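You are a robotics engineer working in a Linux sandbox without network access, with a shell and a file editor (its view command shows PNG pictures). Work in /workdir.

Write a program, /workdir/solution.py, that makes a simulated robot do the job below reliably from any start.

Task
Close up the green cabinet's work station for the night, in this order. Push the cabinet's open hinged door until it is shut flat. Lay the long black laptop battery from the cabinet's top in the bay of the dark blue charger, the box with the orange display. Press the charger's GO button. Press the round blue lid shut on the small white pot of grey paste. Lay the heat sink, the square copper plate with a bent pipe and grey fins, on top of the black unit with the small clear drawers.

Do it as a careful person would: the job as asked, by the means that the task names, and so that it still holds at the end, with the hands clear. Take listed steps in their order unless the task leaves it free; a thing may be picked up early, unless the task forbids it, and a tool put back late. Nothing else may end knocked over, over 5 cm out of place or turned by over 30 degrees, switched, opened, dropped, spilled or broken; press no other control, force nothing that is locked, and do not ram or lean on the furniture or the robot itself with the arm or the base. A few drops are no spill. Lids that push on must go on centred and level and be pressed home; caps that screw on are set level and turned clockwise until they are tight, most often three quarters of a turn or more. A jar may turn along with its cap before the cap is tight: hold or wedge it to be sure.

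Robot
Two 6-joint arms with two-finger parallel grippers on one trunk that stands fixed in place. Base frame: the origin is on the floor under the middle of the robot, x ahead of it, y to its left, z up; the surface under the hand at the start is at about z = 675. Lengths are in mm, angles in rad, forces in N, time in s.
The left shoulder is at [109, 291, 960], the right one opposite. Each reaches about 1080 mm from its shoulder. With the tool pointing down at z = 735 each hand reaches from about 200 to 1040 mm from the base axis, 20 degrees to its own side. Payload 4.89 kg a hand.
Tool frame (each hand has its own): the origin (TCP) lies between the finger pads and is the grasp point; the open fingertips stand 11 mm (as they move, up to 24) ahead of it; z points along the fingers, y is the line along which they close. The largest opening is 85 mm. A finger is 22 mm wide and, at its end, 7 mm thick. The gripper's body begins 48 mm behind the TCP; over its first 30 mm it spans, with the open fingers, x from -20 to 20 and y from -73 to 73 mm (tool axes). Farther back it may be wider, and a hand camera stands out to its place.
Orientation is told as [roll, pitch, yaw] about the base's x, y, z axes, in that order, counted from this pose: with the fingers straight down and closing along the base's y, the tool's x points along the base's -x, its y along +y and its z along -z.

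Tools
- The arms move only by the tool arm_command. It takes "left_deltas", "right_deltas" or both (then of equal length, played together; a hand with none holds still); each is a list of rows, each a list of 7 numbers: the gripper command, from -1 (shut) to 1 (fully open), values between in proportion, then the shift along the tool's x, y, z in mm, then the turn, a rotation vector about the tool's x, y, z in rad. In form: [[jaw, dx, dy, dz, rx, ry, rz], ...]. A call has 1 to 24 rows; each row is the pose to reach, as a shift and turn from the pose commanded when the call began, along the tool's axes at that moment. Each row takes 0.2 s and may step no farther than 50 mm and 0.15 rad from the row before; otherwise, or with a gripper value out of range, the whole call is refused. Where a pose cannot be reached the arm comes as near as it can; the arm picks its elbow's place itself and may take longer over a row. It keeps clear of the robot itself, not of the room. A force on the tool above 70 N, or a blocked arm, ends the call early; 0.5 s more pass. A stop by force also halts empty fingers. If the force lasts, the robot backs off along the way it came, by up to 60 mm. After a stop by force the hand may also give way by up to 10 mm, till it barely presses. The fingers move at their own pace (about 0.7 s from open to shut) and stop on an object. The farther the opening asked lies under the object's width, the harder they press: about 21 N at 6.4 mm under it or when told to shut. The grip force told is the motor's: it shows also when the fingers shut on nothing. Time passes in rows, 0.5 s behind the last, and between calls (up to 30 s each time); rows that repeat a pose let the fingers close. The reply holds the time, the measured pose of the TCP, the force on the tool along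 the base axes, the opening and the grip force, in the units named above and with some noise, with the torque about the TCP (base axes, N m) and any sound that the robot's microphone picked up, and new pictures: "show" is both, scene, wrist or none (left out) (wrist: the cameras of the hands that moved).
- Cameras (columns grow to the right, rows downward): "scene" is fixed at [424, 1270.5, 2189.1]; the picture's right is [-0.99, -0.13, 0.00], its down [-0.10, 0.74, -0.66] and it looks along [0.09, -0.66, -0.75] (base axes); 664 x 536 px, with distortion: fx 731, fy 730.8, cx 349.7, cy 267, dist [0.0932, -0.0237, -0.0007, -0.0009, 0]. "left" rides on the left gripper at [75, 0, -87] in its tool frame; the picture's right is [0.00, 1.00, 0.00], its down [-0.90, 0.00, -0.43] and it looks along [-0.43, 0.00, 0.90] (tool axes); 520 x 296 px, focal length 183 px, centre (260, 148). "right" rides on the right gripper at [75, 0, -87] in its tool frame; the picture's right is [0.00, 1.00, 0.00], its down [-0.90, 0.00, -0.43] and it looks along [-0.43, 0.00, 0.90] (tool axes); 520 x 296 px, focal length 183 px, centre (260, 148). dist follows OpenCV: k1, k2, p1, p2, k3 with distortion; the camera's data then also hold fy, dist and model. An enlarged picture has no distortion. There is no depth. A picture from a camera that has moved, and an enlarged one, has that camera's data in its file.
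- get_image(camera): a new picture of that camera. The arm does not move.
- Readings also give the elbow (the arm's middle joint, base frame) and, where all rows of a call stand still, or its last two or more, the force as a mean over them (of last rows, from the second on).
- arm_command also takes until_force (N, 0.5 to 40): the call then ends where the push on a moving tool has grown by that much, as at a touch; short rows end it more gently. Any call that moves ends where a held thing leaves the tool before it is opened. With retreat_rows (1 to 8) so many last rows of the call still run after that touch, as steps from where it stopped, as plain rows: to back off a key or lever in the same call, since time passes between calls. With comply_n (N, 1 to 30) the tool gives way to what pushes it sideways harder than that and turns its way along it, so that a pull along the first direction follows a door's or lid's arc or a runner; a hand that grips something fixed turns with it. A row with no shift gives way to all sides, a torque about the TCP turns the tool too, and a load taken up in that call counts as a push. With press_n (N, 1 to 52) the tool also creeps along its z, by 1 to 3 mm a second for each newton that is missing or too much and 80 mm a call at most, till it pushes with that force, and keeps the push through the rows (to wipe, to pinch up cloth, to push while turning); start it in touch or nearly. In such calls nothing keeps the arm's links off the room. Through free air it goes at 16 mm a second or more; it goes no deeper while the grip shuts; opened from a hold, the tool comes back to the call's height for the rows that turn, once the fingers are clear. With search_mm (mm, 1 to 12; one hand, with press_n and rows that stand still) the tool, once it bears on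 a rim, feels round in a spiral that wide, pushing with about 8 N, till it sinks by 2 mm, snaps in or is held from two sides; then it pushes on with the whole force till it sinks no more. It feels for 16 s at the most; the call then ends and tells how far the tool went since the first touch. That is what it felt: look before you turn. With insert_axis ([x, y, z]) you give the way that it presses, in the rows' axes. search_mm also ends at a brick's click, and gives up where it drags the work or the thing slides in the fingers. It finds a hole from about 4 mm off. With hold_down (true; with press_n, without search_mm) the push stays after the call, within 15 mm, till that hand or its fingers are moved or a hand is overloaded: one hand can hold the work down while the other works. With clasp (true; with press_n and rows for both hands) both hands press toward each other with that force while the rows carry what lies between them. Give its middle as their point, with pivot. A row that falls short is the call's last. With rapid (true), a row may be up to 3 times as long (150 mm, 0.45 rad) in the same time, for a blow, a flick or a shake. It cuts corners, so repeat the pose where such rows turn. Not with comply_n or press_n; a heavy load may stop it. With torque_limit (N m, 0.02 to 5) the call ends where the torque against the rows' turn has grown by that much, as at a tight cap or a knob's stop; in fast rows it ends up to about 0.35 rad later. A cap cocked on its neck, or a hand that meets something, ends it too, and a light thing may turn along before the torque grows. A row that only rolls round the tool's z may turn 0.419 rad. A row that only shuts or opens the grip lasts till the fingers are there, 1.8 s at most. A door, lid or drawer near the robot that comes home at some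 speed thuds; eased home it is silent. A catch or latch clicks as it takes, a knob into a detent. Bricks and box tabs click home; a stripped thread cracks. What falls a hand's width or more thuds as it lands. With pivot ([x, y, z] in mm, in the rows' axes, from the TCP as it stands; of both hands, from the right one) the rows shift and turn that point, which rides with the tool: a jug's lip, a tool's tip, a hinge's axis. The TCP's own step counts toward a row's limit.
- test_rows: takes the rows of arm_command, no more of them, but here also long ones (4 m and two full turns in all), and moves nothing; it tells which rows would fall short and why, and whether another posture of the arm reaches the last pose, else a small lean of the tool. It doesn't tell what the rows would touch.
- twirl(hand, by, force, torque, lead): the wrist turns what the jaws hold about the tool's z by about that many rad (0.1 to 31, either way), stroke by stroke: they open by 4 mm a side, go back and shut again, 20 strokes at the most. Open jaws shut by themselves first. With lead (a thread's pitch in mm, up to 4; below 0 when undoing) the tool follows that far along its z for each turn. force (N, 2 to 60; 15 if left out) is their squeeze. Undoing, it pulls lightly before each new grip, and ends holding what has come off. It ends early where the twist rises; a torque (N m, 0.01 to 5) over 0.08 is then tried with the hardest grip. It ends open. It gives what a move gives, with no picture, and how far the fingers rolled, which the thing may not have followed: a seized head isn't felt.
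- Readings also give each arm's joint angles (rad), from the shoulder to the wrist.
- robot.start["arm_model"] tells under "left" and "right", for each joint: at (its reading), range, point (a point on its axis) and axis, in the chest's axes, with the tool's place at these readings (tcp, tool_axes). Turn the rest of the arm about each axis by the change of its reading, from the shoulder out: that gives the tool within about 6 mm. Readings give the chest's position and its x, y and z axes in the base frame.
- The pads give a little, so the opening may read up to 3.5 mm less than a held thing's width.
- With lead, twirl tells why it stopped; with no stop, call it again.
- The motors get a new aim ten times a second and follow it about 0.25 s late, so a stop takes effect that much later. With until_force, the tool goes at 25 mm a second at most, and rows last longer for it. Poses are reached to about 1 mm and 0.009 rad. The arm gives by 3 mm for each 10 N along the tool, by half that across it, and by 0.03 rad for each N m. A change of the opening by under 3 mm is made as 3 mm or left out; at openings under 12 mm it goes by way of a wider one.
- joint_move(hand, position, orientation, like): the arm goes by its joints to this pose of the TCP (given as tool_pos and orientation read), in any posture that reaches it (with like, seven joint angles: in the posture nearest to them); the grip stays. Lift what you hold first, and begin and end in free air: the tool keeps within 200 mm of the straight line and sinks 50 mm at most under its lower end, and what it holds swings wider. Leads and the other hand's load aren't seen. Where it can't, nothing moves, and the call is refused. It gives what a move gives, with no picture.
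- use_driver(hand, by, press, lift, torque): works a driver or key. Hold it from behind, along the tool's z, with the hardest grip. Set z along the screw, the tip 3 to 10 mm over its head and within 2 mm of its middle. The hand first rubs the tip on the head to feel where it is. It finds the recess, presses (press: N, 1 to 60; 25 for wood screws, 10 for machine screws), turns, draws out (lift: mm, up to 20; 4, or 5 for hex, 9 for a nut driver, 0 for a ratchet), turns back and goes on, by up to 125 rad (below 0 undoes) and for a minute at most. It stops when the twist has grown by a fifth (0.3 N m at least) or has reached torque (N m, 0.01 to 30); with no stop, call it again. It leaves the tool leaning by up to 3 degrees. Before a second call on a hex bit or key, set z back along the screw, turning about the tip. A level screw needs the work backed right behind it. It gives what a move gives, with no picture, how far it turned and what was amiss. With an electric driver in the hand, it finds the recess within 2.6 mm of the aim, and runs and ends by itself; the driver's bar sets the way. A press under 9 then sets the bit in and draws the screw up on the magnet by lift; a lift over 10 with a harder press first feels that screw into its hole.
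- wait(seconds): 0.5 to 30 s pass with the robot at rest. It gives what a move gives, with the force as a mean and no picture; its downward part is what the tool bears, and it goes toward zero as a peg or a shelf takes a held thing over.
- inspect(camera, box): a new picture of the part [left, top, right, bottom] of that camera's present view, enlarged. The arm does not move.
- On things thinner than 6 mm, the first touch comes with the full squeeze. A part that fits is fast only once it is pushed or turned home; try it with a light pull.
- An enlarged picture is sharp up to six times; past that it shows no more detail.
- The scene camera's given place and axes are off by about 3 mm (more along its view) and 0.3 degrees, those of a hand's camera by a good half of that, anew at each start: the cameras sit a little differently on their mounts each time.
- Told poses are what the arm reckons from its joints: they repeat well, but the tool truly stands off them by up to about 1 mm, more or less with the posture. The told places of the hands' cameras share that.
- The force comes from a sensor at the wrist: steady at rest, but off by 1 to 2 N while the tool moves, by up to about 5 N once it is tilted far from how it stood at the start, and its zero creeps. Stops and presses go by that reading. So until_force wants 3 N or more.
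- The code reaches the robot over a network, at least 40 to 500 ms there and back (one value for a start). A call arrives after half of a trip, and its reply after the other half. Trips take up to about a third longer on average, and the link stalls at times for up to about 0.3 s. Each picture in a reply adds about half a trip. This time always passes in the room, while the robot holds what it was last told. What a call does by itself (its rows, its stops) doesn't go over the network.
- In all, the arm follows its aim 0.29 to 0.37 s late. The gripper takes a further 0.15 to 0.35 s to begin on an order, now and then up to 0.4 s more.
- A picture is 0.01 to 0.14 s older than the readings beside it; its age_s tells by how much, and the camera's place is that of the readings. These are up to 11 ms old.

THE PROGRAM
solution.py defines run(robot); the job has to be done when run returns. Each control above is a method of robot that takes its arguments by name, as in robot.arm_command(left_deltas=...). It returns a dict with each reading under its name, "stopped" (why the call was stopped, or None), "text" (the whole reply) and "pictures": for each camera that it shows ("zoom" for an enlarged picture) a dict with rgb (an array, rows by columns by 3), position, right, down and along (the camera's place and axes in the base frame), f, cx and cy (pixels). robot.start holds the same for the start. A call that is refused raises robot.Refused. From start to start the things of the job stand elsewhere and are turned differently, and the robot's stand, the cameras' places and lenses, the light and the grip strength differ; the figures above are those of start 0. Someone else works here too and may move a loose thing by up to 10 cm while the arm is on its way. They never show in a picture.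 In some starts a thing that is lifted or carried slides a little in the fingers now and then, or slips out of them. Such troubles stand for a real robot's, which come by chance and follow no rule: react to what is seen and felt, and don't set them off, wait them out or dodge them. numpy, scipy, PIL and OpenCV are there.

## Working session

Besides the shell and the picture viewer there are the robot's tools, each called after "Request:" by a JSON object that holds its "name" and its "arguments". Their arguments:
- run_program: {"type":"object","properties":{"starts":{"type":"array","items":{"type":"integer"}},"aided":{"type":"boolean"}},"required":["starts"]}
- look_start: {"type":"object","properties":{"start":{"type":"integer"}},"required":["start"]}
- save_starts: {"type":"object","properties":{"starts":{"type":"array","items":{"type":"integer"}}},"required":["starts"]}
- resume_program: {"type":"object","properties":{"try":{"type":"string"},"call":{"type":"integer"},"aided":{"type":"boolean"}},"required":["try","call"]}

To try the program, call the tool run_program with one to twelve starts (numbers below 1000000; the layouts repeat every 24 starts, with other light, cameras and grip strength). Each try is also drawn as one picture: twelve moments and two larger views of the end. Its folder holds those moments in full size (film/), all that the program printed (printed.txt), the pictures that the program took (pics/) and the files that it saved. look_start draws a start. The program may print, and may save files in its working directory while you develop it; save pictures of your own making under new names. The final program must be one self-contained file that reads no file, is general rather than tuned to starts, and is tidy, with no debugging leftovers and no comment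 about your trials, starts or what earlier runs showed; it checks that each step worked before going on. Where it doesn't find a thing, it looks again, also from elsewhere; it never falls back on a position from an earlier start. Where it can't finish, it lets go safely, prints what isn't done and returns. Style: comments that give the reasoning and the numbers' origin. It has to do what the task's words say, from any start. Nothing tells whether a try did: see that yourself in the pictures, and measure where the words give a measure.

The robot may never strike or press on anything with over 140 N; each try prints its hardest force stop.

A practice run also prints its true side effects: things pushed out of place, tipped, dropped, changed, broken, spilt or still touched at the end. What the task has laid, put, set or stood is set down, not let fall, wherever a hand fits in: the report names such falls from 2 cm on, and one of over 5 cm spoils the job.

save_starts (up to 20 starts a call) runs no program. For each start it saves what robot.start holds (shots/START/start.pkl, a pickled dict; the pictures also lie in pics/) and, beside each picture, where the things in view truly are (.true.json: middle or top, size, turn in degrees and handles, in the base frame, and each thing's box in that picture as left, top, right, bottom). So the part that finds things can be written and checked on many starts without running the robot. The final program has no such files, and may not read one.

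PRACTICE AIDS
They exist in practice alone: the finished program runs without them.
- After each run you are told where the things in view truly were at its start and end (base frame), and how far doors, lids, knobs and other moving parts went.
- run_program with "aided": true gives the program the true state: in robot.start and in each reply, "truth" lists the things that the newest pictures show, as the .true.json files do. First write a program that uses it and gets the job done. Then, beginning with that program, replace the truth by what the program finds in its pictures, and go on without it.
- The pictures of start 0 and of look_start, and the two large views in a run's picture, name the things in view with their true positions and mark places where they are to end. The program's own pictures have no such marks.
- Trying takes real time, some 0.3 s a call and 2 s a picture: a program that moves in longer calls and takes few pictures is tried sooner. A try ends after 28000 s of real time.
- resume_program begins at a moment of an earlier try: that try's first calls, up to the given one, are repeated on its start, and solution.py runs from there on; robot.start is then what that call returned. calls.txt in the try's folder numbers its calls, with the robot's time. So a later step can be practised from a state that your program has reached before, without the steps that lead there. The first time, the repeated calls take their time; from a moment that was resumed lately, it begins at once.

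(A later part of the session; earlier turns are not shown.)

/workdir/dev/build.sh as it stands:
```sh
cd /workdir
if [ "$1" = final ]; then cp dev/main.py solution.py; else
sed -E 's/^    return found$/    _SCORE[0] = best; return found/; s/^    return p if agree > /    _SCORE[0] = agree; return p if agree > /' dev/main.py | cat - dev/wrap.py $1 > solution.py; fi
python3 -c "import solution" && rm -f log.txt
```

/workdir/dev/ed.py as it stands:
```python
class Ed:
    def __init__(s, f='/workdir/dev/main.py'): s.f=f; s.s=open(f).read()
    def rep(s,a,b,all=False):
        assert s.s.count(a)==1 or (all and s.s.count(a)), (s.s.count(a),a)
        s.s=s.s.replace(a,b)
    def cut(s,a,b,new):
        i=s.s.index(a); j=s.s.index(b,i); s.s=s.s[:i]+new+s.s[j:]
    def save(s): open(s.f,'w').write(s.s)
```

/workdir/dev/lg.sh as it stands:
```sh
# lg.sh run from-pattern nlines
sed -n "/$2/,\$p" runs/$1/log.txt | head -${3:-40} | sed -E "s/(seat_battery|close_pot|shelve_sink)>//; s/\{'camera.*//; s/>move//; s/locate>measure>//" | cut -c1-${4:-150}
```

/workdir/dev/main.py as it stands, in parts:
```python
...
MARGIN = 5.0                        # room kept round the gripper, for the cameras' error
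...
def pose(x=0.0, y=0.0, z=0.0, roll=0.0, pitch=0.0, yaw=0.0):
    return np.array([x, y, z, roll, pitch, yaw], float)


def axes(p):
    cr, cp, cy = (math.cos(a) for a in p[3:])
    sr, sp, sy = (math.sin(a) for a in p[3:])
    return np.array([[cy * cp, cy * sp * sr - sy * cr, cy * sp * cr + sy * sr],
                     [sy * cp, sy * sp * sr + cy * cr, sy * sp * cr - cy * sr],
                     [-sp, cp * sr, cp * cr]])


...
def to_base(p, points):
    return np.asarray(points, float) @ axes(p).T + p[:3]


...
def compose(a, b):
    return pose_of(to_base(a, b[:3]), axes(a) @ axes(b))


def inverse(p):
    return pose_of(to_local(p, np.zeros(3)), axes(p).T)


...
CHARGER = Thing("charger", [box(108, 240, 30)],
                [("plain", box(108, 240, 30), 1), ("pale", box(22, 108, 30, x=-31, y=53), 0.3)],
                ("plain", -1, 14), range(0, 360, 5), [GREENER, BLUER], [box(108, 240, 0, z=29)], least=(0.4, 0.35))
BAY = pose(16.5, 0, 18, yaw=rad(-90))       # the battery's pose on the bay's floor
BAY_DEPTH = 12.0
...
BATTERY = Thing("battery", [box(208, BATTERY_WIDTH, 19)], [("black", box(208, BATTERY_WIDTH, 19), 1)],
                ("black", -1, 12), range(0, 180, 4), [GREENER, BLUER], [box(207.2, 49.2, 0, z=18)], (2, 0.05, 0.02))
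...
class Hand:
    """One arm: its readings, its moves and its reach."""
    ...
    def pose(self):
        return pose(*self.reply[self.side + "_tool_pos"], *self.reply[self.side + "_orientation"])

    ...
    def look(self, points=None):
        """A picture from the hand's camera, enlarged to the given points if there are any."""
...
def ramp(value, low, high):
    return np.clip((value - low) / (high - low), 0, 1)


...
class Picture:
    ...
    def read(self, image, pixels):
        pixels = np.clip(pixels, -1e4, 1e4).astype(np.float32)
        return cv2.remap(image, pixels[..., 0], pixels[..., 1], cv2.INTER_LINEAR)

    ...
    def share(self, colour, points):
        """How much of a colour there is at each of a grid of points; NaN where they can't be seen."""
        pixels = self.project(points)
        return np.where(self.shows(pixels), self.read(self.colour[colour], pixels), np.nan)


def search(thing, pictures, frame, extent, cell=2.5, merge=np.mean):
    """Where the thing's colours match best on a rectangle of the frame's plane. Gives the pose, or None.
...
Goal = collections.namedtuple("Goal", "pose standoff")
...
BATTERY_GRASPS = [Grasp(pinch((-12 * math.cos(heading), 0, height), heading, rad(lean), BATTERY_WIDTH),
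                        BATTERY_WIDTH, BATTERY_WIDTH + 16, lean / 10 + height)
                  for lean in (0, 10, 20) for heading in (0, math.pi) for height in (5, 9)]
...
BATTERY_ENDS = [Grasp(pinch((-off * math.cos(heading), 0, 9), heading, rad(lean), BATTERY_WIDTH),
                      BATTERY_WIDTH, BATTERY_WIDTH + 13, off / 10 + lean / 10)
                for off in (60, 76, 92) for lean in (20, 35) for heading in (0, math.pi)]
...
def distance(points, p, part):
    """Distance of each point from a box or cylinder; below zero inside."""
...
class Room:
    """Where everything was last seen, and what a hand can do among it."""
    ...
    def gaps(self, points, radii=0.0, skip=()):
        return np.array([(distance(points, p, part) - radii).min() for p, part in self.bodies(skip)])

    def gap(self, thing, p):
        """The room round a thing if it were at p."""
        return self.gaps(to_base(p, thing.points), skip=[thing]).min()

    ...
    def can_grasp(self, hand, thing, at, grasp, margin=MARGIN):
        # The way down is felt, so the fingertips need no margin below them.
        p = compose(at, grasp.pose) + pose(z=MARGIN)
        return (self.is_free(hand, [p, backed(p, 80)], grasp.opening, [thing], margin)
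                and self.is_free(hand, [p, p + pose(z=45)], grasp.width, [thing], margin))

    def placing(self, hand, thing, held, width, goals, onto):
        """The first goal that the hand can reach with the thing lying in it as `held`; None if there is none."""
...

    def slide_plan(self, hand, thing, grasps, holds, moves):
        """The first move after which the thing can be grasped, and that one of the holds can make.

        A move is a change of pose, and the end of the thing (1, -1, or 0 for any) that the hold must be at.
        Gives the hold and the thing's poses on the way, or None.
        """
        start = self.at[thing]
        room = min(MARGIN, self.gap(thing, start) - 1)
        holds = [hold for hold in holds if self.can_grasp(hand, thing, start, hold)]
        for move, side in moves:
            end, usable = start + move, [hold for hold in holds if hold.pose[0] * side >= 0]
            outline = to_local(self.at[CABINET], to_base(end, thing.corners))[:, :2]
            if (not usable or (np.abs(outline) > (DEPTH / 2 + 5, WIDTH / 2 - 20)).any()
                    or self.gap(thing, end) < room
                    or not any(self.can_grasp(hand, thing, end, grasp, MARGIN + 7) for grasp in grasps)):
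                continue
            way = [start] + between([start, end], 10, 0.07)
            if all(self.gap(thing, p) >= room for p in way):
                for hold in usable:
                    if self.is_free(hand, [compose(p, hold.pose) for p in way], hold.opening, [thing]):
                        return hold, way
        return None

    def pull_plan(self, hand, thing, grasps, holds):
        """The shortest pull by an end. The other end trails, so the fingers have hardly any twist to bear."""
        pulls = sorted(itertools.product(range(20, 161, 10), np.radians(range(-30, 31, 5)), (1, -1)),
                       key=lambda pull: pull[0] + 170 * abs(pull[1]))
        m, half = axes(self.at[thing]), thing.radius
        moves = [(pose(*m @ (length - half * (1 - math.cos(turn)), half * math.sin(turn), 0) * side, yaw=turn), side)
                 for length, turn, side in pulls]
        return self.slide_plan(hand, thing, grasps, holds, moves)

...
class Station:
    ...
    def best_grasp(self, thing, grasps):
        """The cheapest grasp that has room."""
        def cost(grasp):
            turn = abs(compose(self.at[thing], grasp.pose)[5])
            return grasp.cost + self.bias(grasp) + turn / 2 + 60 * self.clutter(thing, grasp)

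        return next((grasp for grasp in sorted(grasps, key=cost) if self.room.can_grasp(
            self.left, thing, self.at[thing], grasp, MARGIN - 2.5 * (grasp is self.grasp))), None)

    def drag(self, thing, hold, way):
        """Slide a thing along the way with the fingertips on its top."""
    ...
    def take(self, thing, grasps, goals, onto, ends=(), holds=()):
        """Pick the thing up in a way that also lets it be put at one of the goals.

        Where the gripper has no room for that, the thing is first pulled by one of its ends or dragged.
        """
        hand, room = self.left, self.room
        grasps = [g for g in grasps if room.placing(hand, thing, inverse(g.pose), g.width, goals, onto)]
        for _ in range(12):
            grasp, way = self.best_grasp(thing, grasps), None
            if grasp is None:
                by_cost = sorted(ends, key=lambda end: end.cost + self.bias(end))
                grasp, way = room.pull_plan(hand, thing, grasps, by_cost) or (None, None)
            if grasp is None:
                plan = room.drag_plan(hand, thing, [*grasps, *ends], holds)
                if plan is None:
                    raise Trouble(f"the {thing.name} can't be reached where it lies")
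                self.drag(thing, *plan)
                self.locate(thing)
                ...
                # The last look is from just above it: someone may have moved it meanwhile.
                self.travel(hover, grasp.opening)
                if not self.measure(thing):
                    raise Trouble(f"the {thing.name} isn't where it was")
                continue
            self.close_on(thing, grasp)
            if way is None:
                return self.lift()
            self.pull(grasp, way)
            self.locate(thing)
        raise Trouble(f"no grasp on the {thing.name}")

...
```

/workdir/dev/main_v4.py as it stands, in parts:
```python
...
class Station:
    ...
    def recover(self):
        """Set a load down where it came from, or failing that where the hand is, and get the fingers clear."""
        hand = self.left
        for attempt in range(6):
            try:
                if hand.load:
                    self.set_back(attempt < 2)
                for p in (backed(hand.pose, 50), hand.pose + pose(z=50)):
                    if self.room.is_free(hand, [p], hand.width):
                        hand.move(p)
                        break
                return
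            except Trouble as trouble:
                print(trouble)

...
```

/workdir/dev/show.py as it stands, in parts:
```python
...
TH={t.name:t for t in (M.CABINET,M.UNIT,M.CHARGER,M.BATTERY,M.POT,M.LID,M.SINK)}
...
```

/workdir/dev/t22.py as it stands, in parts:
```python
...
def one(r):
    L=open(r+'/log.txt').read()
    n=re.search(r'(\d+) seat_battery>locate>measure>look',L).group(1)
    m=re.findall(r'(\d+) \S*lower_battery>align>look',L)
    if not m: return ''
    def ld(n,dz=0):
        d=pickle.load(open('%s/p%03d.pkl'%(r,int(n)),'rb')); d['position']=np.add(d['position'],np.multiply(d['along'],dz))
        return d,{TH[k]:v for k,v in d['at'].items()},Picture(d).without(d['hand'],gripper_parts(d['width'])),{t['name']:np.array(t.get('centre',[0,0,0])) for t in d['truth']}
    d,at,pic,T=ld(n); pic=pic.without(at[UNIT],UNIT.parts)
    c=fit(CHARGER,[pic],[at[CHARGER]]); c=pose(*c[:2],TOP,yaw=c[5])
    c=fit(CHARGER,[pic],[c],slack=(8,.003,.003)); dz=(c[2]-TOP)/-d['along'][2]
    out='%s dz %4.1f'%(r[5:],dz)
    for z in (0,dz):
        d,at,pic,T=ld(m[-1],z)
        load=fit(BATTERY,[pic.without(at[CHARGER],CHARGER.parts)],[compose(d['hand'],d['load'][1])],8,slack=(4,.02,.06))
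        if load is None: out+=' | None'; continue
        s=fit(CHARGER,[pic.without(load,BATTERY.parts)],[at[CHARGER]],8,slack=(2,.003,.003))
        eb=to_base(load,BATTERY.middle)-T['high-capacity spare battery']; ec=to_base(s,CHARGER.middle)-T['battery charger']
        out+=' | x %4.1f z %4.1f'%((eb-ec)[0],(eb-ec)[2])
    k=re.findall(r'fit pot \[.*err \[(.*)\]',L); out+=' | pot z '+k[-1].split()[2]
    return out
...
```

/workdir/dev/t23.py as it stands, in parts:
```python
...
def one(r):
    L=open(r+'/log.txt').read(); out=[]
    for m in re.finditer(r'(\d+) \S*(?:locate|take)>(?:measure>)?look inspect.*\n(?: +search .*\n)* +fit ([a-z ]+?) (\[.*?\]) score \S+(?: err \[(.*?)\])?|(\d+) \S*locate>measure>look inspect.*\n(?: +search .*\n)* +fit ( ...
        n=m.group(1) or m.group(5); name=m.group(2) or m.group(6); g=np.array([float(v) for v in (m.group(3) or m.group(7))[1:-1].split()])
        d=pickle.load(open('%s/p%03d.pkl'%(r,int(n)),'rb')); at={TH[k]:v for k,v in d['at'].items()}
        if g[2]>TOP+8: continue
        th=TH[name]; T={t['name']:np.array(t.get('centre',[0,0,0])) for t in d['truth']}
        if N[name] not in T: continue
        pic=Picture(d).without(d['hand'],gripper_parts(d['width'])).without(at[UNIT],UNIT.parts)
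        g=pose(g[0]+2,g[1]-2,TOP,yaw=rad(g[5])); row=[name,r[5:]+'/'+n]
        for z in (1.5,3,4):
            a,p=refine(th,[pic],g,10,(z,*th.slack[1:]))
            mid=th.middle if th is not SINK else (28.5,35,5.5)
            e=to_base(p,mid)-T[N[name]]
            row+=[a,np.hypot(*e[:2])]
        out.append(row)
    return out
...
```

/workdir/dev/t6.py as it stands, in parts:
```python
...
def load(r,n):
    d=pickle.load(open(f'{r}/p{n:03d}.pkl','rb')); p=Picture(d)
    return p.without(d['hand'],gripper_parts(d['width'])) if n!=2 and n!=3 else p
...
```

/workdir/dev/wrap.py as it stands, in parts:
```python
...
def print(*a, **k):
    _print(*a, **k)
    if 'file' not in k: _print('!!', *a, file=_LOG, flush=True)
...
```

```bash
cd /workdir; cat > dev/t24.py <<'E'
import sys,pickle,types,time; sys.path.insert(0,'/workdir/dev')
from main import *
from show import TH
r='runs/024_start92/'
rob=types.SimpleNamespace(start=pickle.load(open(r+'start.pkl','rb')),Refused=Exception)
hand=Hand(rob,'left')
for n in (27,30):
    d=pickle.load(open(r+'p%03d.pkl'%n,'rb')); room=Room(); room.at.update({TH[k]:v for k,v in d['at'].items()})
    goals=[Goal(BAY,(-60,0,BAY_DEPTH+14))]
    grasps=[g for g in BATTERY_GRASPS if room.placing(hand,BATTERY,inverse(g.pose),g.width,goals,CHARGER)]
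    print(n,room.at[BATTERY].round(1),'gap',room.gap(BATTERY,room.at[BATTERY]).round(1))
    for k,h in enumerate(BATTERY_ENDS):
        ok=[room.can_grasp(hand,BATTERY,room.at[BATTERY],h,m) for m in (5,2.5)]
        if any(ok):
            t=time.time(); pl=room.pull_plan(hand,BATTERY,grasps,[h])
            print('  ',k,h.pose.round(1),h.cost,ok,pl and (pl[1][-1]-pl[1][0]).round(2),'%.1fs'%(time.time()-t))
E
python3 dev/t24.py; grep -vE '^ +search' runs/024_start92/log.txt | sed -n '/^1[5-9][0-9] .*shelve_sink/,$p' | sed -E "s/(seat_battery|close_pot|shelve_sink)>//; s/\{'camera.*//; s/>move//; s/locate>measure>//; s/lower_battery>//" | cut -c1-150 | head -0; grep -n "didn't close" runs/024_start92/log.txt
```

```text
27 [751.2  24.7 675.    0.    0.    1.5] gap 13.0
   0 [-67.    0.   32.1   0.   -0.3   0. ] 8.0 [True, True] [-17.61 -67.97   0.     0.     0.    -0.09] 0.4s
   3 [71.8 -0.  32.2  0.  -0.6  3.1] 9.5 [True, True] [-2.1  60.28  0.    0.    0.    0.09] 0.3s
   4 [-83.    0.   32.1   0.   -0.3   0. ] 9.6 [True, True] [-17.61 -67.97   0.     0.     0.    -0.09] 0.4s
   5 [83.  -0.  32.1  0.  -0.3  3.1] 9.6 [False, True] None 0.0s
   7 [87.8 -0.  32.2  0.  -0.6  3.1] 11.1 [True, True] [-2.1  60.28  0.    0.    0.    0.09] 0.4s
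   8 [-99.    0.   32.1   0.   -0.3   0. ] 11.2 [True, True] [-17.61 -67.97   0.     0.     0.    -0.09] 0.4s
   9 [99.  -0.  32.1  0.  -0.3  3.1] 11.2 [True, True] [-2.1  60.28  0.    0.    0.    0.09] 0.4s
   11 [103.8  -0.   32.2   0.   -0.6   3.1] 12.7 [True, True] [-2.1  60.28  0.    0.    0.    0.09] 0.4s
30 [747.2  29.2 675.    0.    0.    1.4] gap 13.0
   0 [-67.    0.   32.1   0.   -0.3   0. ] 8.0 [True, True] [ -8.85 -69.44   0.     0.     0.     0.  ] 0.4s
   3 [71.8 -0.  32.2  0.  -0.6  3.1] 9.5 [True, True] [10.11 79.36  0.    0.    0.    0.  ] 0.5s
   4 [-83.    0.   32.1   0.   -0.3   0. ] 9.6 [True, True] [ -8.85 -69.44   0.     0.     0.     0.  ] 0.3s
   5 [83.  -0.  32.1  0.  -0.3  3.1] 9.6 [True, True] [10.11 79.36  0.    0.    0.    0.  ] 0.4s
   7 [87.8 -0.  32.2  0.  -0.6  3.1] 11.1 [True, True] [10.11 79.36  0.    0.    0.    0.  ] 0.4s
   8 [-99.    0.   32.1   0.   -0.3   0. ] 11.2 [True, True] [ -8.85 -69.44   0.     0.     0.     0.  ] 0.3s
   9 [99.  -0.  32.1  0.  -0.3  3.1] 11.2 [True, True] [10.11 79.36  0.    0.    0.    0.  ] 0.4s
   11 [103.8  -0.   32.2   0.   -0.6   3.1] 12.7 [True, True] [10.11 79.36  0.    0.    0.    0.  ] 0.4s
397:!! lay the heat sink on the unit: the fingers didn't close on the heat sink
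```

```bash
cd /workdir; grep -vE '^ +search' runs/024_start92/log.txt | grep -B13 -A24 "didn't close" | sed -E "s/(seat_battery|close_pot|shelve_sink)>//; s/\{'camera.*//; s/>move//; s/locate>measure>//; s/lower_battery>//" | cut -c1-140
```

```text
211 432.3 survey>overview>travel 8 [641.0 274.8 1058.5 -0.3 0.0 -0.2] F [0.0, 1.0, 0.4] w 0.0 19.3 
212 434.7 survey>overview>travel>grip 3 [640.9 274.6 1057.3 -0.3 0.1 -0.1] F [0.5, 1.1, 0.3] w 84.8 0.0 
213 survey>overview>look get_image 
214 438.2 locate>travel 9 [935.9 320.2 829.8 0.1 -14.6 -0.2] F [0.2, -0.4, 0.3] w 84.8 0.1 
215 look inspect 
      fit heat sink [901.3 324.8 673.6 -0.1 0.0 -54.5] score 0.82 err [-1.7 -4.1 -1. ] yaw -54.0 tilt 0
216 442.1 take>travel 7 [946.1 259.6 767.5 -0.2 -35.0 35.7] F [-0.4, 0.0, 0.0] w 48.0 0.0 
217 take>measure>look inspect 
      fit heat sink [903.6 326.1 673.6 -0.0 0.2 -54.4] score 0.73 err [ 0.6 -2.7 -1. ] yaw -54.0 tilt 0
218 444.4 take>close_on 3 [971.7 277.3 726.5 -0.1 -35.0 35.6] F [-1.2, -0.2, -0.6] w 48.0 0.1 
219 446.8 take>close_on>feel 8 [985.9 287.7 702.0 -0.1 -35.1 35.6] F [-0.7, -0.2, -0.4] w 48.0 0.1 
220 448.8 take>close_on>grip 3 [985.8 287.6 702.0 -0.1 -35.1 35.6] F [-0.5, -0.2, -0.4] w 0.0 20.3 
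221 451.0 take>close_on>grip 3 [985.8 287.6 702.0 -0.1 -35.1 35.6] F [-0.5, -0.2, -0.3] w 48.3 0.1 
!! lay the heat sink on the unit: the fingers didn't close on the heat sink
222 452.2 recover 2 [962.3 271.4 742.6 -0.2 -35.1 35.6] F [-0.6, 0.2, -0.3] w 48.0 0.0 
223 456.2 sink_is_shelved>overview>travel 16 [854.1 13.6 1107.7 -0.3 -30.1 0.0] F [0.0, 1.2, -0.1] w 48.3 0.0 
224 458.2 sink_is_shelved>overview>travel>grip 3 [854.3 13.8 1107.8 -0.3 -30.1 0.0] F [0.6, 1.1, 0.0] w 85.1 0.1 
225 sink_is_shelved>overview>look get_image 
226 461.2 survey>overview>travel 8 [641.0 274.1 1057.6 -0.2 -0.3 -0.2] F [0.1, 1.5, 0.1] w 85.1 0.0 
227 survey>overview>look get_image 
228 464.3 locate>travel 7 [924.2 383.4 1025.3 0.0 -4.8 0.1] F [-0.3, 1.0, -0.2] w 85.1 0.1 
229 look inspect 
      fit heat sink [912.3 379.9 675.7 0.0 -0.0 -46.9] score 0.65 err [-3.7 -5.   1.2] yaw -46.0 tilt 0
230 468.6 take>travel 9 [882.5 412.0 772.6 -0.2 -25.0 -46.7] F [0.8, 1.2, 0.1] w 64.3 0.1 
231 take>measure>look inspect 
      fit heat sink [912.7 380.3 673.7 -0.0 -0.0 -46.5] score 0.64 err [-3.3 -4.2 -0.8] yaw -46.0 tilt 0
232 471.0 take>close_on 3 [897.7 396.3 727.7 -0.1 -25.0 -46.3] F [0.8, 0.2, 0.3] w 64.3 0.1 
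233 473.4 take>close_on>feel 8 [906.5 387.2 700.5 -0.1 -25.0 -46.3] F [-0.1, 0.7, 0.6] w 64.3 0.0 
234 475.9 take>close_on>grip 3 [906.4 387.4 700.8 -0.1 -25.0 -46.2] F [-1.8, 0.7, 4.1] w 44.0 26.5 
235 477.8 take>lift 5 [905.5 387.5 728.3 -0.1 -24.9 -46.2] F [0.4, 0.2, -1.5] w 44.0 26.3 
236 483.5 carry>travel 24 [857.9 148.1 1026.1 -0.1 -25.0 -76.8] F [0.0, 1.1, -1.0] w 44.0 26.9 
237 485.5 carry>travel 6 [880.6 52.5 1026.1 -0.3 -25.0 -88.8] F [-0.1, 0.7, -1.6] w 44.0 26.8 
238 488.0 feel 9 [881.2 52.7 1000.9 -0.1 -25.2 -88.9] F [0.0, 0.5, -0.3] w 44.0 26.6 TOUCH
239 489.8 release>grip 3 [881.2 52.6 1000.9 -0.1 -25.1 -88.9] F [-0.3, 1.3, -0.6] w 56.3 0.1 
240 491.0 release 2 [881.1 53.0 1046.0 -0.1 -25.1 -88.8] F [-0.3, 1.3, -0.2] w 56.3 0.0 
241 494.2 sink_is_shelved>overview>travel 12 [854.4 12.8 1107.0 -0.1 -29.9 -0.2] F [0.5, 0.1, -0.7] w 56.3 0.0 
242 496.2 sink_is_shelved>overview>travel>grip 3 [854.4 12.8 1107.1 -0.1 -29.9 -0.2] F [0.3, 0.0, -0.6] w 85.1 0.0 
243 sink_is_shelved>overview>look get_image 
```

```bash
cd /workdir; cp dev/main.py dev/main_v5.py; cat dev/dry.py
```

```text
# kinematic dry run of the planners, with things moved at random: finds dead ends
import sys; sys.path.insert(0,'/workdir/dev')
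from t2 import *
from multiprocessing import Pool
def trial(job):
    s,seed=job; rng=np.random.default_rng(seed*100+s)
    st,T,dy=station(s); h=st.left; room=st.room; log=[]
    for th in (CABINET,UNIT): st.at[th]=st.at[th]+pose(*rng.normal(0,2,2))
    moved=None
    if seed:
        th=[BATTERY,SINK,LID,POT,CHARGER][seed%5]
        for _ in range(100):
            a=rng.uniform(0,6.28); p=st.at[th]+pose(*rng.uniform(30,100)*np.array([np.cos(a),np.sin(a)]),yaw=rng.normal(0,.05))
            o=to_local(st.at[CABINET],to_base(p,th.corners))[:,:2]
            others=[distance(to_base(p,th.points),q,part).min() for t,q in st.at.items() if t not in (th,CABINET) for part in t.parts]
            if (np.abs(o)<(DEPTH/2-5,WIDTH/2-5)).all() and min(others)>3: st.at[th]=p; moved=th.name+f(p); break
    for th in (BATTERY,SINK,LID,POT,CHARGER): st.at[th][2]=TOP; st.at[th][:2]+=rng.normal(0,1,2)
    h.reply=dict(h.reply)
    def send(poses,**o):
        p=poses[-1]; h.aim=p
        for q in poses:
            if h.links(q)[2]<-1: log.append('REACH'+f(q)); break
        h.reply.update(left_tool_pos=p[:3],left_orientation=p[3:],left_width=max(h.opening,h.spread if h.load else 0),text='heard click')
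        return None
    h.send=send; h.look=lambda *a:None
    st.survey=lambda *a:st.overview(-195,180,0); st.measure=lambda *a:True; st.clutter=lambda *a:0
    st.measure_load=lambda p:None; st.align=lambda g,o:compose(st.at[o],g.pose)
    co=st.close_on
    def close_on(th,g):
        gr=h.grip; h.grip=lambda o:(gr(o),h.reply.update(left_width=g.width)); co(th,g); h.grip=gr; log.append('%s%.0f/%.0f'%(th.name[0],g.width,-np.degrees(g.pose[4])))
    st.close_on=close_on
    def drag(th,hold,way):
        st.travel(backed(compose(way[0],hold.pose)+pose(z=7),70),hold.opening); h.move(backed(compose(way[-1],hold.pose)+pose(z=10),60)); st.at[th]=way[-1]; log.append('drag')
    st.drag=drag
    fe=h.feel
    def feel(goal,force):
        fe(goal,force); return sys._getframe(1).f_code.co_name=='shelve_sink'
    h.feel=feel
    def battery():
        st.survey(); st.locate(CHARGER); st.locate(BATTERY); st.lower_battery(); st.locate(CHARGER); bay=compose(st.at[CHARGER],BAY); st.at[BATTERY]=bay
        for x in (80,-80): st.touch(np.array([*to_base(bay,(x,0,0))[:2],712]),5,5); h.move(h.pose+pose(z=35))
        st.press_go()
    def lid():
        st.survey(); st.locate(LID); st.survey(); st.locate(POT); st.set_lid(); st.touch((*st.at[LID][:2],698),4,5); h.move(h.pose+pose(z=40))
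    def shelved():
        x,y,_=to_local(st.at[CABINET],to_base(st.at[UNIT],(-170,110,0))); st.overview(x,y,30); return True
    st.sink_is_shelved=shelved
    t=time.time()
    for name,step in (('battery',battery),('lid',lid),('sink',st.shelve_sink),('withdraw',st.withdraw)):
        try: step()
        except Trouble as e:
            import traceback; log.append('FAIL %s: %s (%s) at %s'%(name,e,'>'.join(x.name for x in traceback.extract_tb(e.__traceback__)[1:]),f(h.aim))); st.recover(); h.move(pose(640,300,1060))
    return job,moved,log,time.time()-t
if __name__=='__main__':
    a,b=map(int,sys.argv[1:3]); n=0
    for job,moved,log,t in Pool().imap(trial,[(s,k) for k in range(a,b) for s in range(24)]):
        n+=1
        if len(sys.argv)>3 or any(x[0] in 'FR' for x in log): print(job,moved,*log,'%.0fs'%t,flush=True)
    print(n)
```

```bash
cd /workdir; python3 - <<'E'
import sys; sys.path.insert(0,'dev')
from ed import Ed
e=Ed()
e.rep("def slide_plan(self, hand, thing, grasps, holds, moves):","def slide_plan(self, hand, thing, grasps, holds, moves, margin=MARGIN):")
e.rep("holds = [hold for hold in holds if self.can_grasp(hand, thing, start, hold)]","holds = [hold for hold in holds if self.can_grasp(hand, thing, start, hold, margin)]")
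e.rep("for p in way], hold.opening, [thing]):","for p in way], hold.opening, [thing], margin):")
e.rep("def pull_plan(self, hand, thing, grasps, holds):","def pull_plan(self, hand, thing, grasps, holds, margin=MARGIN):")
e.rep("""                 for length, turn, side in pulls]
        return self.slide_plan(hand, thing, grasps, holds, moves)""","""                 for length, turn, side in pulls]
        return self.slide_plan(hand, thing, grasps, holds, moves, margin)""")
e.rep("""            grasp, way = self.best_grasp(thing, grasps), None
""","""            # Looks from two sides differ by a few mm, so an end that the hand has gone to is kept if it will do.
            kept = room.pull_plan(hand, thing, grasps, [end for end in ends if end is self.grasp], MARGIN / 2)
            grasp, way = kept or (self.best_grasp(thing, grasps), None)
""")
e.rep("""            self.pull(grasp, way)
""","""            self.pull(grasp, way)
            self.grasp = None
""")
e.rep("MARGIN - 2.5 * (grasp is self.grasp))), None)","MARGIN / 2 if grasp is self.grasp else MARGIN)), None)")
e.save()
e=Ed('dev/dry.py')
e.rep("st.measure=lambda *a:True; st.clutter=lambda *a:0","""st.clutter=lambda *a:0
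    true={th:p.copy() for th,p in st.at.items()}; cam=rng.normal(0,1,3)*(1.8,1.8,2.5); looks=[0]
    def measure(th,*a):
        looks[0]+=1; st.at[th]=true[th]+pose(*(axes(h.aim)@cam)[:2]+rng.normal(0,.4,2),yaw=rng.normal(0,.003)); return True
    st.measure=measure
    pl=st.pull
    def pull(hold,way): pl(hold,way); true[BATTERY]=way[-1].copy()
    st.pull=pull""")
e.rep("st.at[th]=way[-1]; log.append('drag')","st.at[th]=way[-1]; true[th]=way[-1].copy(); log.append('drag')")
e.rep("co(th,g); h.grip=gr;","co(th,g); h.grip=gr; log.append('(%d)'%looks[0] if looks[0]<7 else 'Repeats(%d)'%looks[0]); looks[0]=0;")
e.save()
E
cat dev/t2.py | head -8; nproc; timeout 560 python3 dev/dry.py 0 10 | cut -c1-250
```

```text
# offline planner test on the saved layouts
import sys,pickle,json,glob,numpy as np,time
sys.path.insert(0,'/workdir/dev'); import main as M
from main import *
class R: pass
def truth(s):
    T={}
    for f in glob.glob(f'/workdir/shots/{s}/pics/*.true.json'):
2
(0, 3) pot[726 233 675 0 0 -3] drag drag drag Repeats(7) b50/20 (2) b50/0 (4) l49/0 (2) h28/25 11s
(15, 3) pot[884 343 675 0 0 -4] (3) b50/20 (2) b50/20 (4) l49/0 drag (3) h28/25 FAIL sink: no free way for the arm (shelve_sink>carry>travel>route) at [994 322 730 0 -25 14] 4s
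(18, 4) charger[718 2 675 0 0 4] FAIL battery: the battery can't be reached where it lies (battery>lower_battery>take) at [790 51 1029 0 5 0] (5) l49/0 (2) h28/35 3s
(12, 9) charger[732 106 675 0 0 -2] drag drag drag drag Repeats(7) b50/10 (4) l49/0 (2) h28/25 6s
240
```

```bash
cd /workdir; python3 - <<'E'
import ast,re,collections
s=open('dev/main.py').read(); t=ast.parse(s)
names=set()
for n in ast.walk(t):
    if isinstance(n,(ast.FunctionDef,ast.ClassDef)): names.add(n.name)
    if isinstance(n,ast.Name) and isinstance(n.ctx,ast.Store): names.add(n.id)
    if isinstance(n,ast.Attribute) and isinstance(n.ctx,ast.Store): names.add(n.attr)
    if isinstance(n,ast.alias): names.add(n.asname or n.name)
use=collections.Counter()
for n in ast.walk(t):
    if isinstance(n,ast.Name) and isinstance(n.ctx,ast.Load): use[n.id]+=1
    if isinstance(n,ast.Attribute) and isinstance(n.ctx,ast.Load): use[n.attr]+=1
print('unused',[n for n in names if not use[n]])
for f in ast.walk(t):
    if isinstance(f,ast.FunctionDef):
        st={n.id for n in ast.walk(f) if isinstance(n,ast.Name) and isinstance(n.ctx,ast.Store)}|{a.arg for a in f.args.args}
        ld={n.id for n in ast.walk(f) if isinstance(n,ast.Name) and isinstance(n.ctx,ast.Load)}
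        u=st-ld-{'_','self'}
        if u: print(f.name,u)
E
awk 'length>120 {print NR": "$0}' dev/main.py; grep -niE "trial|\bstart [0-9]|\brun [0-9]|earlier|debug|truth|open\(|pickle" dev/main.py
```

```text
unused ['run', '__init__', '_']
279:         chain = ((p[:3] + 135 * up, wrist + 20 * up, 41), (wrist, inner, 45), (inner, fore_end, 58), (fore_end, elbow, 55))
371:     copper = np.maximum(ramp((r - g) / (r + 15), 0.1, 0.25), plain * ramp(r, 125, 150) * ramp((r - b) / (r + 15), 0.13, 0.2))
443:     views = {colour: merge(np.ma.masked_invalid([p.share(colour, grid) for p in pictures]), 0).filled(0.3).astype(np.float32)
534:     """The pose that the pictures bear out, or None. A later guess has to lead to a clearly better one than the first."""
639:         return np.append(self.gaps(np.vstack([centres, to_base(p, points)]), np.pad(radii, (0, len(points))), skip), spare)
663:         """How a thing lies whose upper face is at p's: one that slipped may be on the charger or the pot, or lean there.
671:                 under[distance(to_base(flat + pose(z=10), thing.foot), self.at[other], other.parts[0]) < -4] = other.height
758:         drags = sorted(itertools.product(steps, steps, range(-30, 31, 10)), key=lambda m: math.hypot(*m[:2]) + abs(m[2]))
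856:             picture = self.left.look(to_base(last, thing.middle + (thing.corners - thing.middle) * (1 + 25 / thing.radius)))
861:             rough = search(thing, [picture], compose(guesses[0], pose(*thing.middle[:2])), (2 * thing.radius + 90,) * 2, 2)
1086:         """Set a load down on the top where it came from, or failing that where the hand is, and get the fingers clear."""
```

```bash
cd /workdir; python3 - <<'E'
import sys; sys.path.insert(0,'dev')
from ed import Ed
e=Ed()
e.rep("""        chain = ((p[:3] + 135 * up, wrist + 20 * up, 41), (wrist, inner, 45), (inner, fore_end, 58), (fore_end, elbow, 55))
""","""        chain = ((p[:3] + 135 * up, wrist + 20 * up, 41), (wrist, inner, 45),
                 (inner, fore_end, 58), (fore_end, elbow, 55))
""")
e.rep("""    copper = np.maximum(ramp((r - g) / (r + 15), 0.1, 0.25), plain * ramp(r, 125, 150) * ramp((r - b) / (r + 15), 0.13, 0.2))
""","""    glare = plain * ramp(r, 125, 150) * ramp((r - b) / (r + 15), 0.13, 0.2)
    copper = np.maximum(ramp((r - g) / (r + 15), 0.1, 0.25), glare)
""")
e.rep("""    views = {colour: merge(np.ma.masked_invalid([p.share(colour, grid) for p in pictures]), 0).filled(0.3).astype(np.float32)
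             for colour in {patch[0] for patch in thing.patches} | {thing.around[0]}}
""","""    views = {}
    for colour in {patch[0] for patch in thing.patches} | {thing.around[0]}:
        shares = np.ma.masked_invalid([p.share(colour, grid) for p in pictures])
        views[colour] = merge(shares, 0).filled(0.3).astype(np.float32)
""")
e.rep('''"""The pose that the pictures bear out, or None. A later guess has to lead to a clearly better one than the first."""''',
      '''"""The pose that the pictures bear out, or None. The first guess wins unless another leads to a clearly better."""''')
e.rep("""        return np.append(self.gaps(np.vstack([centres, to_base(p, points)]), np.pad(radii, (0, len(points))), skip), spare)
""","""        gaps = self.gaps(np.vstack([centres, to_base(p, points)]), np.pad(radii, (0, len(points))), skip)
        return np.append(gaps, spare)
""")
e.rep('''"""How a thing lies whose upper face is at p's: one that slipped may be on the charger or the pot, or lean there.''',
      '''"""How a thing lies whose upper face is at p's: one that slipped may lie or lean on the charger or the pot.''')
e.rep("""                under[distance(to_base(flat + pose(z=10), thing.foot), self.at[other], other.parts[0]) < -4] = other.height
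""","""                inside = -distance(to_base(flat + pose(z=10), thing.foot), self.at[other], other.parts[0])
                under[inside > 4] = other.height
""")
e.rep("""        drags = sorted(itertools.product(steps, steps, range(-30, 31, 10)), key=lambda m: math.hypot(*m[:2]) + abs(m[2]))
""","""        drags = sorted(itertools.product(steps, steps, range(-30, 31, 10)),
                       key=lambda drag: math.hypot(*drag[:2]) + abs(drag[2]))
""")
e.rep("""            picture = self.left.look(to_base(last, thing.middle + (thing.corners - thing.middle) * (1 + 25 / thing.radius)))
""","""            widened = thing.middle + (thing.corners - thing.middle) * (1 + 25 / thing.radius)
            picture = self.left.look(to_base(last, widened))
""")
e.rep("""            rough = search(thing, [picture], compose(guesses[0], pose(*thing.middle[:2])), (2 * thing.radius + 90,) * 2, 2)
""","""            middle = compose(guesses[0], pose(*thing.middle[:2]))
            rough = search(thing, [picture], middle, (2 * thing.radius + 90,) * 2, cell=2)
""")
e.rep('''"""Set a load down on the top where it came from, or failing that where the hand is, and get the fingers clear."""''',
      '''"""Set a load down where it came from, or failing that where the hand is, and get the fingers clear."""''')
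e.save()
E
awk 'length>120 {print NR": "$0}' dev/main.py; sh dev/build.sh
```

```text
(no output)
```

Request:
{"name": "run_program", "arguments": {"starts": [92], "aided": true}}

```text
start 92: the program ran to its end; ended at 261 s after 149 calls; force stops 0; side effects: none; picture: runs/025_start92/film.png
truly, at the start (base frame, mm): green cabinet left door middle [436.0, 293.0, 341.0], turned to 15.0 degrees (shut 0.0, open 100.0); high-capacity spare battery middle [751.0, 33.0, 687.0], turned 83.0 degrees; battery charger bay top [655.0, 100.0, 693.0], turned -90.0 degrees; charge button middle [606.0, 20.0, 707.0], slid to -0.0 (shut 0.0, open 2.0); thermal paste pot middle [690.0, 257.0, 685.0], turned -87.0 degrees; copper heat sink middle [948.0, 326.0, 680.0], turned -54.0 degrees
truly, at the end (base frame, mm): green cabinet left door middle [485.0, 288.0, 341.0], turned to -0.0 degrees (shut 0.0, open 100.0); high-capacity spare battery middle [655.0, 102.0, 703.0], turned -90.0 degrees; battery charger bay top [656.0, 102.0, 693.0], turned -90.0 degrees; charge button middle [607.0, 22.0, 707.0], slid to -0.0 (shut 0.0, open 2.0); thermal paste pot middle [690.0, 257.0, 685.0], turned -88.0 degrees; copper heat sink middle [923.0, -4.0, 980.0], turned -135.0 degrees; paste pot lid middle [690.0, 257.0, 693.0], turned -30.0 degrees; plastic paste spreader middle [582.0, 315.0, 678.0], turned -10.0 degrees; battery charger middle [639.0, 102.0, 690.0], turned -90.0 degrees; second left small parts cabinet drawer middle [915.0, 56.0, 850.0], slid to 0.0 (shut 0.0, open 125.0); top second small parts cabinet drawer middle [915.0, -41.0, 923.0], slid to 0.0 (shut 0.0, open 125.0); wireless card middle [880.0, 56.0, 761.0], turned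 -90.0 degrees; battery charger plug middle [1044.0, 200.0, 860.0], turned -90.0 degrees; third left small parts cabinet drawer middle [915.0, 56.0, 777.0], slid to 0.0 (shut 0.0, open 125.0)
truly, parts that move: green cabinet left door turns from 0 (shut) to 100 (open) degrees: 15 at the start, -0 to 15 on the way, -0 at the end; charge button slides from 0 (shut) to 2 (open) mm: -0 at the start, -0 to 1.5 on the way, -0 at the end; top left small parts cabinet drawer slides from 0 (shut) to 125 (open) mm: 0 at the start, 0 to 0 on the way, 0 at the end; second left small parts cabinet drawer slides from 0 (shut) to 125 (open) mm: 0 at the start, 0 to 0 on the way, 0 at the end; top second small parts cabinet drawer slides from 0 (shut) to 125 (open) mm: 0 at the start, 0 to 0 on the way, 0 at the end; green cabinet right door turns from 0 (shut) to 100 (open) degrees: 0 at the start, 0 to 0 on the way, 0 at the end; third left small parts cabinet drawer slides from 0 (shut) to 125 (open) mm: 0 at the start, 0 to 0 on the way, 0 at the end; second second small parts cabinet drawer slides from 0 (shut) to 125 (open) mm: 0 at the start, 0 to 0 on the way, 0 at the end
lay the heat sink on the unit: the heat sink slipped out of the fingers
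lay the heat sink on the unit: the heat sink slipped out of the fingers
All done.
```

```bash
cd /workdir; grep -vE '^ +search' runs/025_start92/log.txt | sed -n '/shelve_sink>take>close_on>grip/,$p' | grep -E 'close_on>grip|lift|carry|!!|fit heat|wait' | sed -E "s/(seat_battery|close_pot|shelve_sink)>//; s/\{'camera.*//; s/>move//; s/locate>measure>//" | cut -c1-190; echo; for r in runs/019* runs/023* runs/024* runs/025*; do grep -H -B2 'slipped' $r/log.txt | grep -E 'left the tool|lift|carry' | grep -v wait | sed -E 's/runs.//; s/.log.txt//; s/(seat_battery|close_pot|shelve_sink)>/\1 /; s/F \[.*\] w/w/; s/>move//' | cut -c1-130; done
```

```text
107 183.0 take>close_on>grip 3 [986.9 286.8 702.2 -0.4 -34.9 35.7] F [-1.0, -0.5, -0.6] w 28.0 27.1 
108 184.6 take>lift 5 [986.9 286.5 727.2 -0.4 -34.9 35.7] F [0.7, -0.2, 0.0] w 0.0 21.7 stopped in row 5 (left hand): the held thing left the tool; the commanded pose is now the measured one
109 take>lift wait {'seconds': 1}
!! lay the heat sink on the unit: the heat sink slipped out of the fingers
      fit heat sink [902.5 322.9 674.6 -0.0 0.0 -55.8] score 0.83 err [-3.5 -4.   0.1] yaw -55.0 tilt 0
      fit heat sink [906.7 324.6 673.5 0.0 0.2 -55.8] score 0.72 err [ 0.7 -2.3 -1. ] yaw -55.0 tilt 0
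122 210.4 take>close_on>grip 3 [988.2 283.6 702.1 -0.1 -34.9 34.1] F [0.2, -0.5, 1.1] w 28.0 26.5 
123 212.3 take>lift 5 [988.6 283.9 729.9 -0.2 -34.9 34.1] F [-0.1, -0.1, -1.6] w 28.0 26.9 
124 215.4 carry>travel 24 [958.1 283.6 971.7 -0.1 -34.9 34.1] F [-0.2, -0.4, -0.2] w 0.0 21.5 stopped in row 12 (left hand): the held thing left the tool; the commanded pose is now the measu
125 carry>travel wait {'seconds': 1}
!! lay the heat sink on the unit: the heat sink slipped out of the fingers
      fit heat sink [873.2 324.8 672.9 -0.1 0.1 -59.7] score 0.73 err [-1.2 -3.1 -1.7] yaw -59.0 tilt 0
      fit heat sink [874.4 325.5 672.9 -0.1 0.2 -59.8] score 0.83 err [-0.  -2.6 -1.7] yaw -59.0 tilt 0
138 239.3 take>close_on>grip 3 [955.8 280.8 702.4 0.0 -24.9 30.4] F [0.2, -0.3, -0.3] w 28.0 26.8 
139 241.2 take>lift 4 [956.3 281.0 730.3 -0.1 -24.8 30.4] F [-0.2, -0.7, -1.7] w 28.0 26.7 
140 246.8 carry>travel 24 [903.6 -2.3 1027.1 -0.3 -25.0 -33.6] F [1.0, 1.0, -1.2] w 28.0 26.3 
141 248.0 carry>travel 2 [894.5 -49.5 1026.8 -0.3 -24.8 -44.4] F [0.6, 0.6, -1.1] w 28.0 26.8 
!! All done.

023_start79-108 196.7 shelve_sink carry>travel 24 [802.0 362.2 830.0 -0.9 -24.3 90.6] w 33.1 0.1 stopped in row 5 (left hand): the
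023_start80-45 72.1 seat_battery lower_battery 3 [655.9 57.1 755.5 -0.4 -20.5 -89.6] w 39.5 0.0 stopped in row 3 (left hand): the 
023_start80-127 198.3 shelve_sink take>lift 5 [909.9 237.6 724.7 0.0 -25.1 -15.1] w 28.3 1.8 stopped in row 5 (left hand): the hel
024_start90-97 167.6 shelve_sink carry>travel 24 [964.1 233.1 818.6 -0.2 -35.2 41.0] w 0.0 31.7 stopped in row 4 (left hand): the 
024_start92-180 383.5 close_pot set_lid>carry>travel 8 [708.9 312.0 729.4 0.5 -0.5 46.8] w 0.0 1.8 stopped in row 7 (left hand): t
025_start92-108 184.6 shelve_sink take>lift 5 [986.9 286.5 727.2 -0.4 -34.9 35.7] w 0.0 21.7 stopped in row 5 (left hand): the hel
025_start92-124 215.4 shelve_sink carry>travel 24 [958.1 283.6 971.7 -0.1 -34.9 34.1] w 0.0 21.5 stopped in row 12 (left hand): th
```

```bash
cd /workdir; grep -E '^(108|124) ' -A1 runs/025_start92/log.txt | cut -c100-400 | grep -o 'heard.*'; cat > dev/t25.py <<'E'
import glob,re,collections
S=collections.defaultdict(list)
for r in sorted(glob.glob('runs/01[5-9]*')+glob.glob('runs/02[3-9]*')+glob.glob('runs/03*')):
    try: L=open(r+'/log.txt').read().split('\n')
    except: continue
    for i,l in enumerate(L):
        m=re.match(r'\d+ \S+ shelve_sink>take>close_on>grip \d+ \[(.*?)\] F .* w (\S+) (\S+)',l)
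        if m and 20<float(m.group(2))<47 and float(m.group(3))>5:
            p=[float(v) for v in m.group(1).split()]; out=''
            for k in L[i+1:]:
                if 'release' in k: break
                if k.startswith('!!'): out=k.split(': ')[-1]; break
            S[round(float(m.group(2))),5*round(-p[4]/5)].append((r[5:].replace('start',''),float(m.group(3)),p[2],out))
for k in sorted(S):
    v=S[k]; print(k,len(v),'ok grip',sorted(round(x[1]) for x in v if not x[3]),'BAD',[(x[0],x[1],x[2],x[3][14:25]) for x in v if x[3]])
E
python3 dev/t25.py
```

```text
heard: thud
(28, 25) 29 ok grip [22, 24, 24, 24, 25, 26, 26, 27, 27, 27, 29, 31, 33, 34, 36, 37, 37, 38, 38, 38, 39, 40, 40, 41, 41, 41, 42, 42, 42] BAD []
(28, 35) 12 ok grip [25, 28, 32, 33, 36, 36, 38, 40, 43] BAD [('024_90', 38.8, 703.0, 'slipped out'), ('025_92', 27.1, 702.2, 'slipped out'), ('025_92', 26.5, 702.1, 'slipped out')]
(44, 25) 26 ok grip [23, 26, 28, 30, 32, 32, 35, 35, 36, 39, 42, 42, 42, 44, 44] BAD [('016_34', 35.5, 700.1, 'slipped out'), ('016_39', 36.6, 701.7, 'slipped out'), ('016_39', 36.1, 700.3, 'r the arm'), ('016_39', 36.6, 700.8, 'slipped out'), ('016_39', 36.6, 700.2, 'r the arm'), ('016_39', 36.6, 700.2, 'r the arm'), ('016_39', 36.6, 699.8, 'r the arm'), ('016_39', 36.3, 700.3, 'r the arm'), ('016_39', 36.3, 700.6, 'r the arm'), ('023_79', 32.9, 701.6, 'slipped out'), ('023_80', 40.9, 701.6, 'slipped out')]
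```

```bash
cd /workdir; cat > dev/e8.py <<'E'
import numpy as np
from scipy.spatial.transform import Rotation as R
def run(robot):
    def show(tag):
        r=robot.get_image(camera='scene')
        t=[t for t in r['truth'] if 'heat sink' in t['name']]
        if not t:
            r=robot.get_image(camera='left'); t=[t for t in r['truth'] if 'heat sink' in t['name']]
        w=robot.wait(seconds=0.5)
        print(tag,w['left_width'],[(np.round(np.subtract(x['centre'],w['left_tool_pos']),1).tolist(),x.get('yaw'),x.get('tilt')) for x in t])
        return w
    w=show('start')
    M=R.from_euler('xyz',w['left_orientation']).as_matrix()@np.diag([-1,1,-1])
    for k in range(2):
        for d in ((-30,0,20),(30,0,-20)):
            v=np.array(d)@M
            r=robot.arm_command(left_deltas=[[-1,*(v*s).tolist(),0,0,0] for s in (.6,1)])
        show('moved %s'%r['stopped'])
    robot.inspect(camera='left',box=[130,100,390,296])
E
cp dev/e8.py solution.py
```

```text
(no output)
```

Request:
{"name": "resume_program", "arguments": {"try": "025_start92", "call": 123, "aided": true}}

```text
start 92: the program ran to its end; ended at 222 s after 11 calls; force stops 0; side effects: heat sink is still touched; picture: runs/026_start92/film.png
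truly, at the start (base frame, mm): green cabinet left door middle [436.0, 293.0, 341.0], turned to 15.0 degrees (shut 0.0, open 100.0); high-capacity spare battery middle [751.0, 33.0, 687.0], turned 83.0 degrees; battery charger bay top [655.0, 100.0, 693.0], turned -90.0 degrees; charge button middle [606.0, 20.0, 707.0], slid to -0.0 (shut 0.0, open 2.0); thermal paste pot middle [690.0, 257.0, 685.0], turned -87.0 degrees; copper heat sink middle [948.0, 326.0, 680.0], turned -54.0 degrees
truly, at the end (base frame, mm): green cabinet left door middle [485.0, 288.0, 341.0], turned to -0.0 degrees (shut 0.0, open 100.0); high-capacity spare battery middle [655.0, 102.0, 703.0], turned -90.0 degrees; battery charger bay top [656.0, 102.0, 693.0], turned -90.0 degrees; charge button middle [607.0, 22.0, 707.0], slid to -0.0 (shut 0.0, open 2.0); thermal paste pot middle [690.0, 257.0, 685.0], turned -88.0 degrees; copper heat sink middle [953.0, 322.0, 708.0], turned -56.0 degrees; small parts cabinet top top [920.0, -90.0, 975.0], turned -90.0 degrees; battery charger cord middle [911.0, 196.0, 703.0]; battery charger plug middle [1044.0, 200.0, 860.0], turned -90.0 degrees; two-gigabyte memory module middle [916.0, 73.0, 688.0], turned 0.0 degrees; bottom left small parts cabinet drawer middle [915.0, 56.0, 704.0], slid to 0.0 (shut 0.0, open 125.0); third left small parts cabinet drawer middle [915.0, 56.0, 777.0], slid to 0.0 (shut 0.0, open 125.0); wireless card middle [880.0, 56.0, 761.0], turned -90.0 degrees; second left small parts cabinet drawer middle [915.0, 56.0, 850.0], slid to 0.0 (shut 0.0, open 125.0); paste pot lid middle [690.0, 257.0, 693.0], turned -30.0 degrees; top left small parts cabinet drawer middle [915.0, 56.0, 923.0], slid to 0.0 (shut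 0.0, open 125.0)
truly, parts that move: green cabinet left door turns from 0 (shut) to 100 (open) degrees: 15 at the start, -0 to 15 on the way, -0 at the end; charge button slides from 0 (shut) to 2 (open) mm: -0 at the start, -0 to 1.5 on the way, -0 at the end; top left small parts cabinet drawer slides from 0 (shut) to 125 (open) mm: 0 at the start, 0 to 0 on the way, 0 at the end; second left small parts cabinet drawer slides from 0 (shut) to 125 (open) mm: 0 at the start, 0 to 0 on the way, 0 at the end; top second small parts cabinet drawer slides from 0 (shut) to 125 (open) mm: 0 at the start, 0 to 0 on the way, 0 at the end; green cabinet right door turns from 0 (shut) to 100 (open) degrees: 0 at the start, 0 to 0 on the way, 0 at the end; third left small parts cabinet drawer slides from 0 (shut) to 125 (open) mm: 0 at the start, 0 to 0 on the way, 0 at the end; second second small parts cabinet drawer slides from 0 (shut) to 125 (open) mm: 0 at the start, 0 to 0 on the way, 0 at the end
start 28.0 [([-35.6, 38.2, -21.7], -56.0, 0)]
moved None 28.0 [([-35.3, 38.3, -22.4], -56.0, 0)]
moved None 28.0 [([-35.1, 38.2, -22.7], -56.0, 0)]
```

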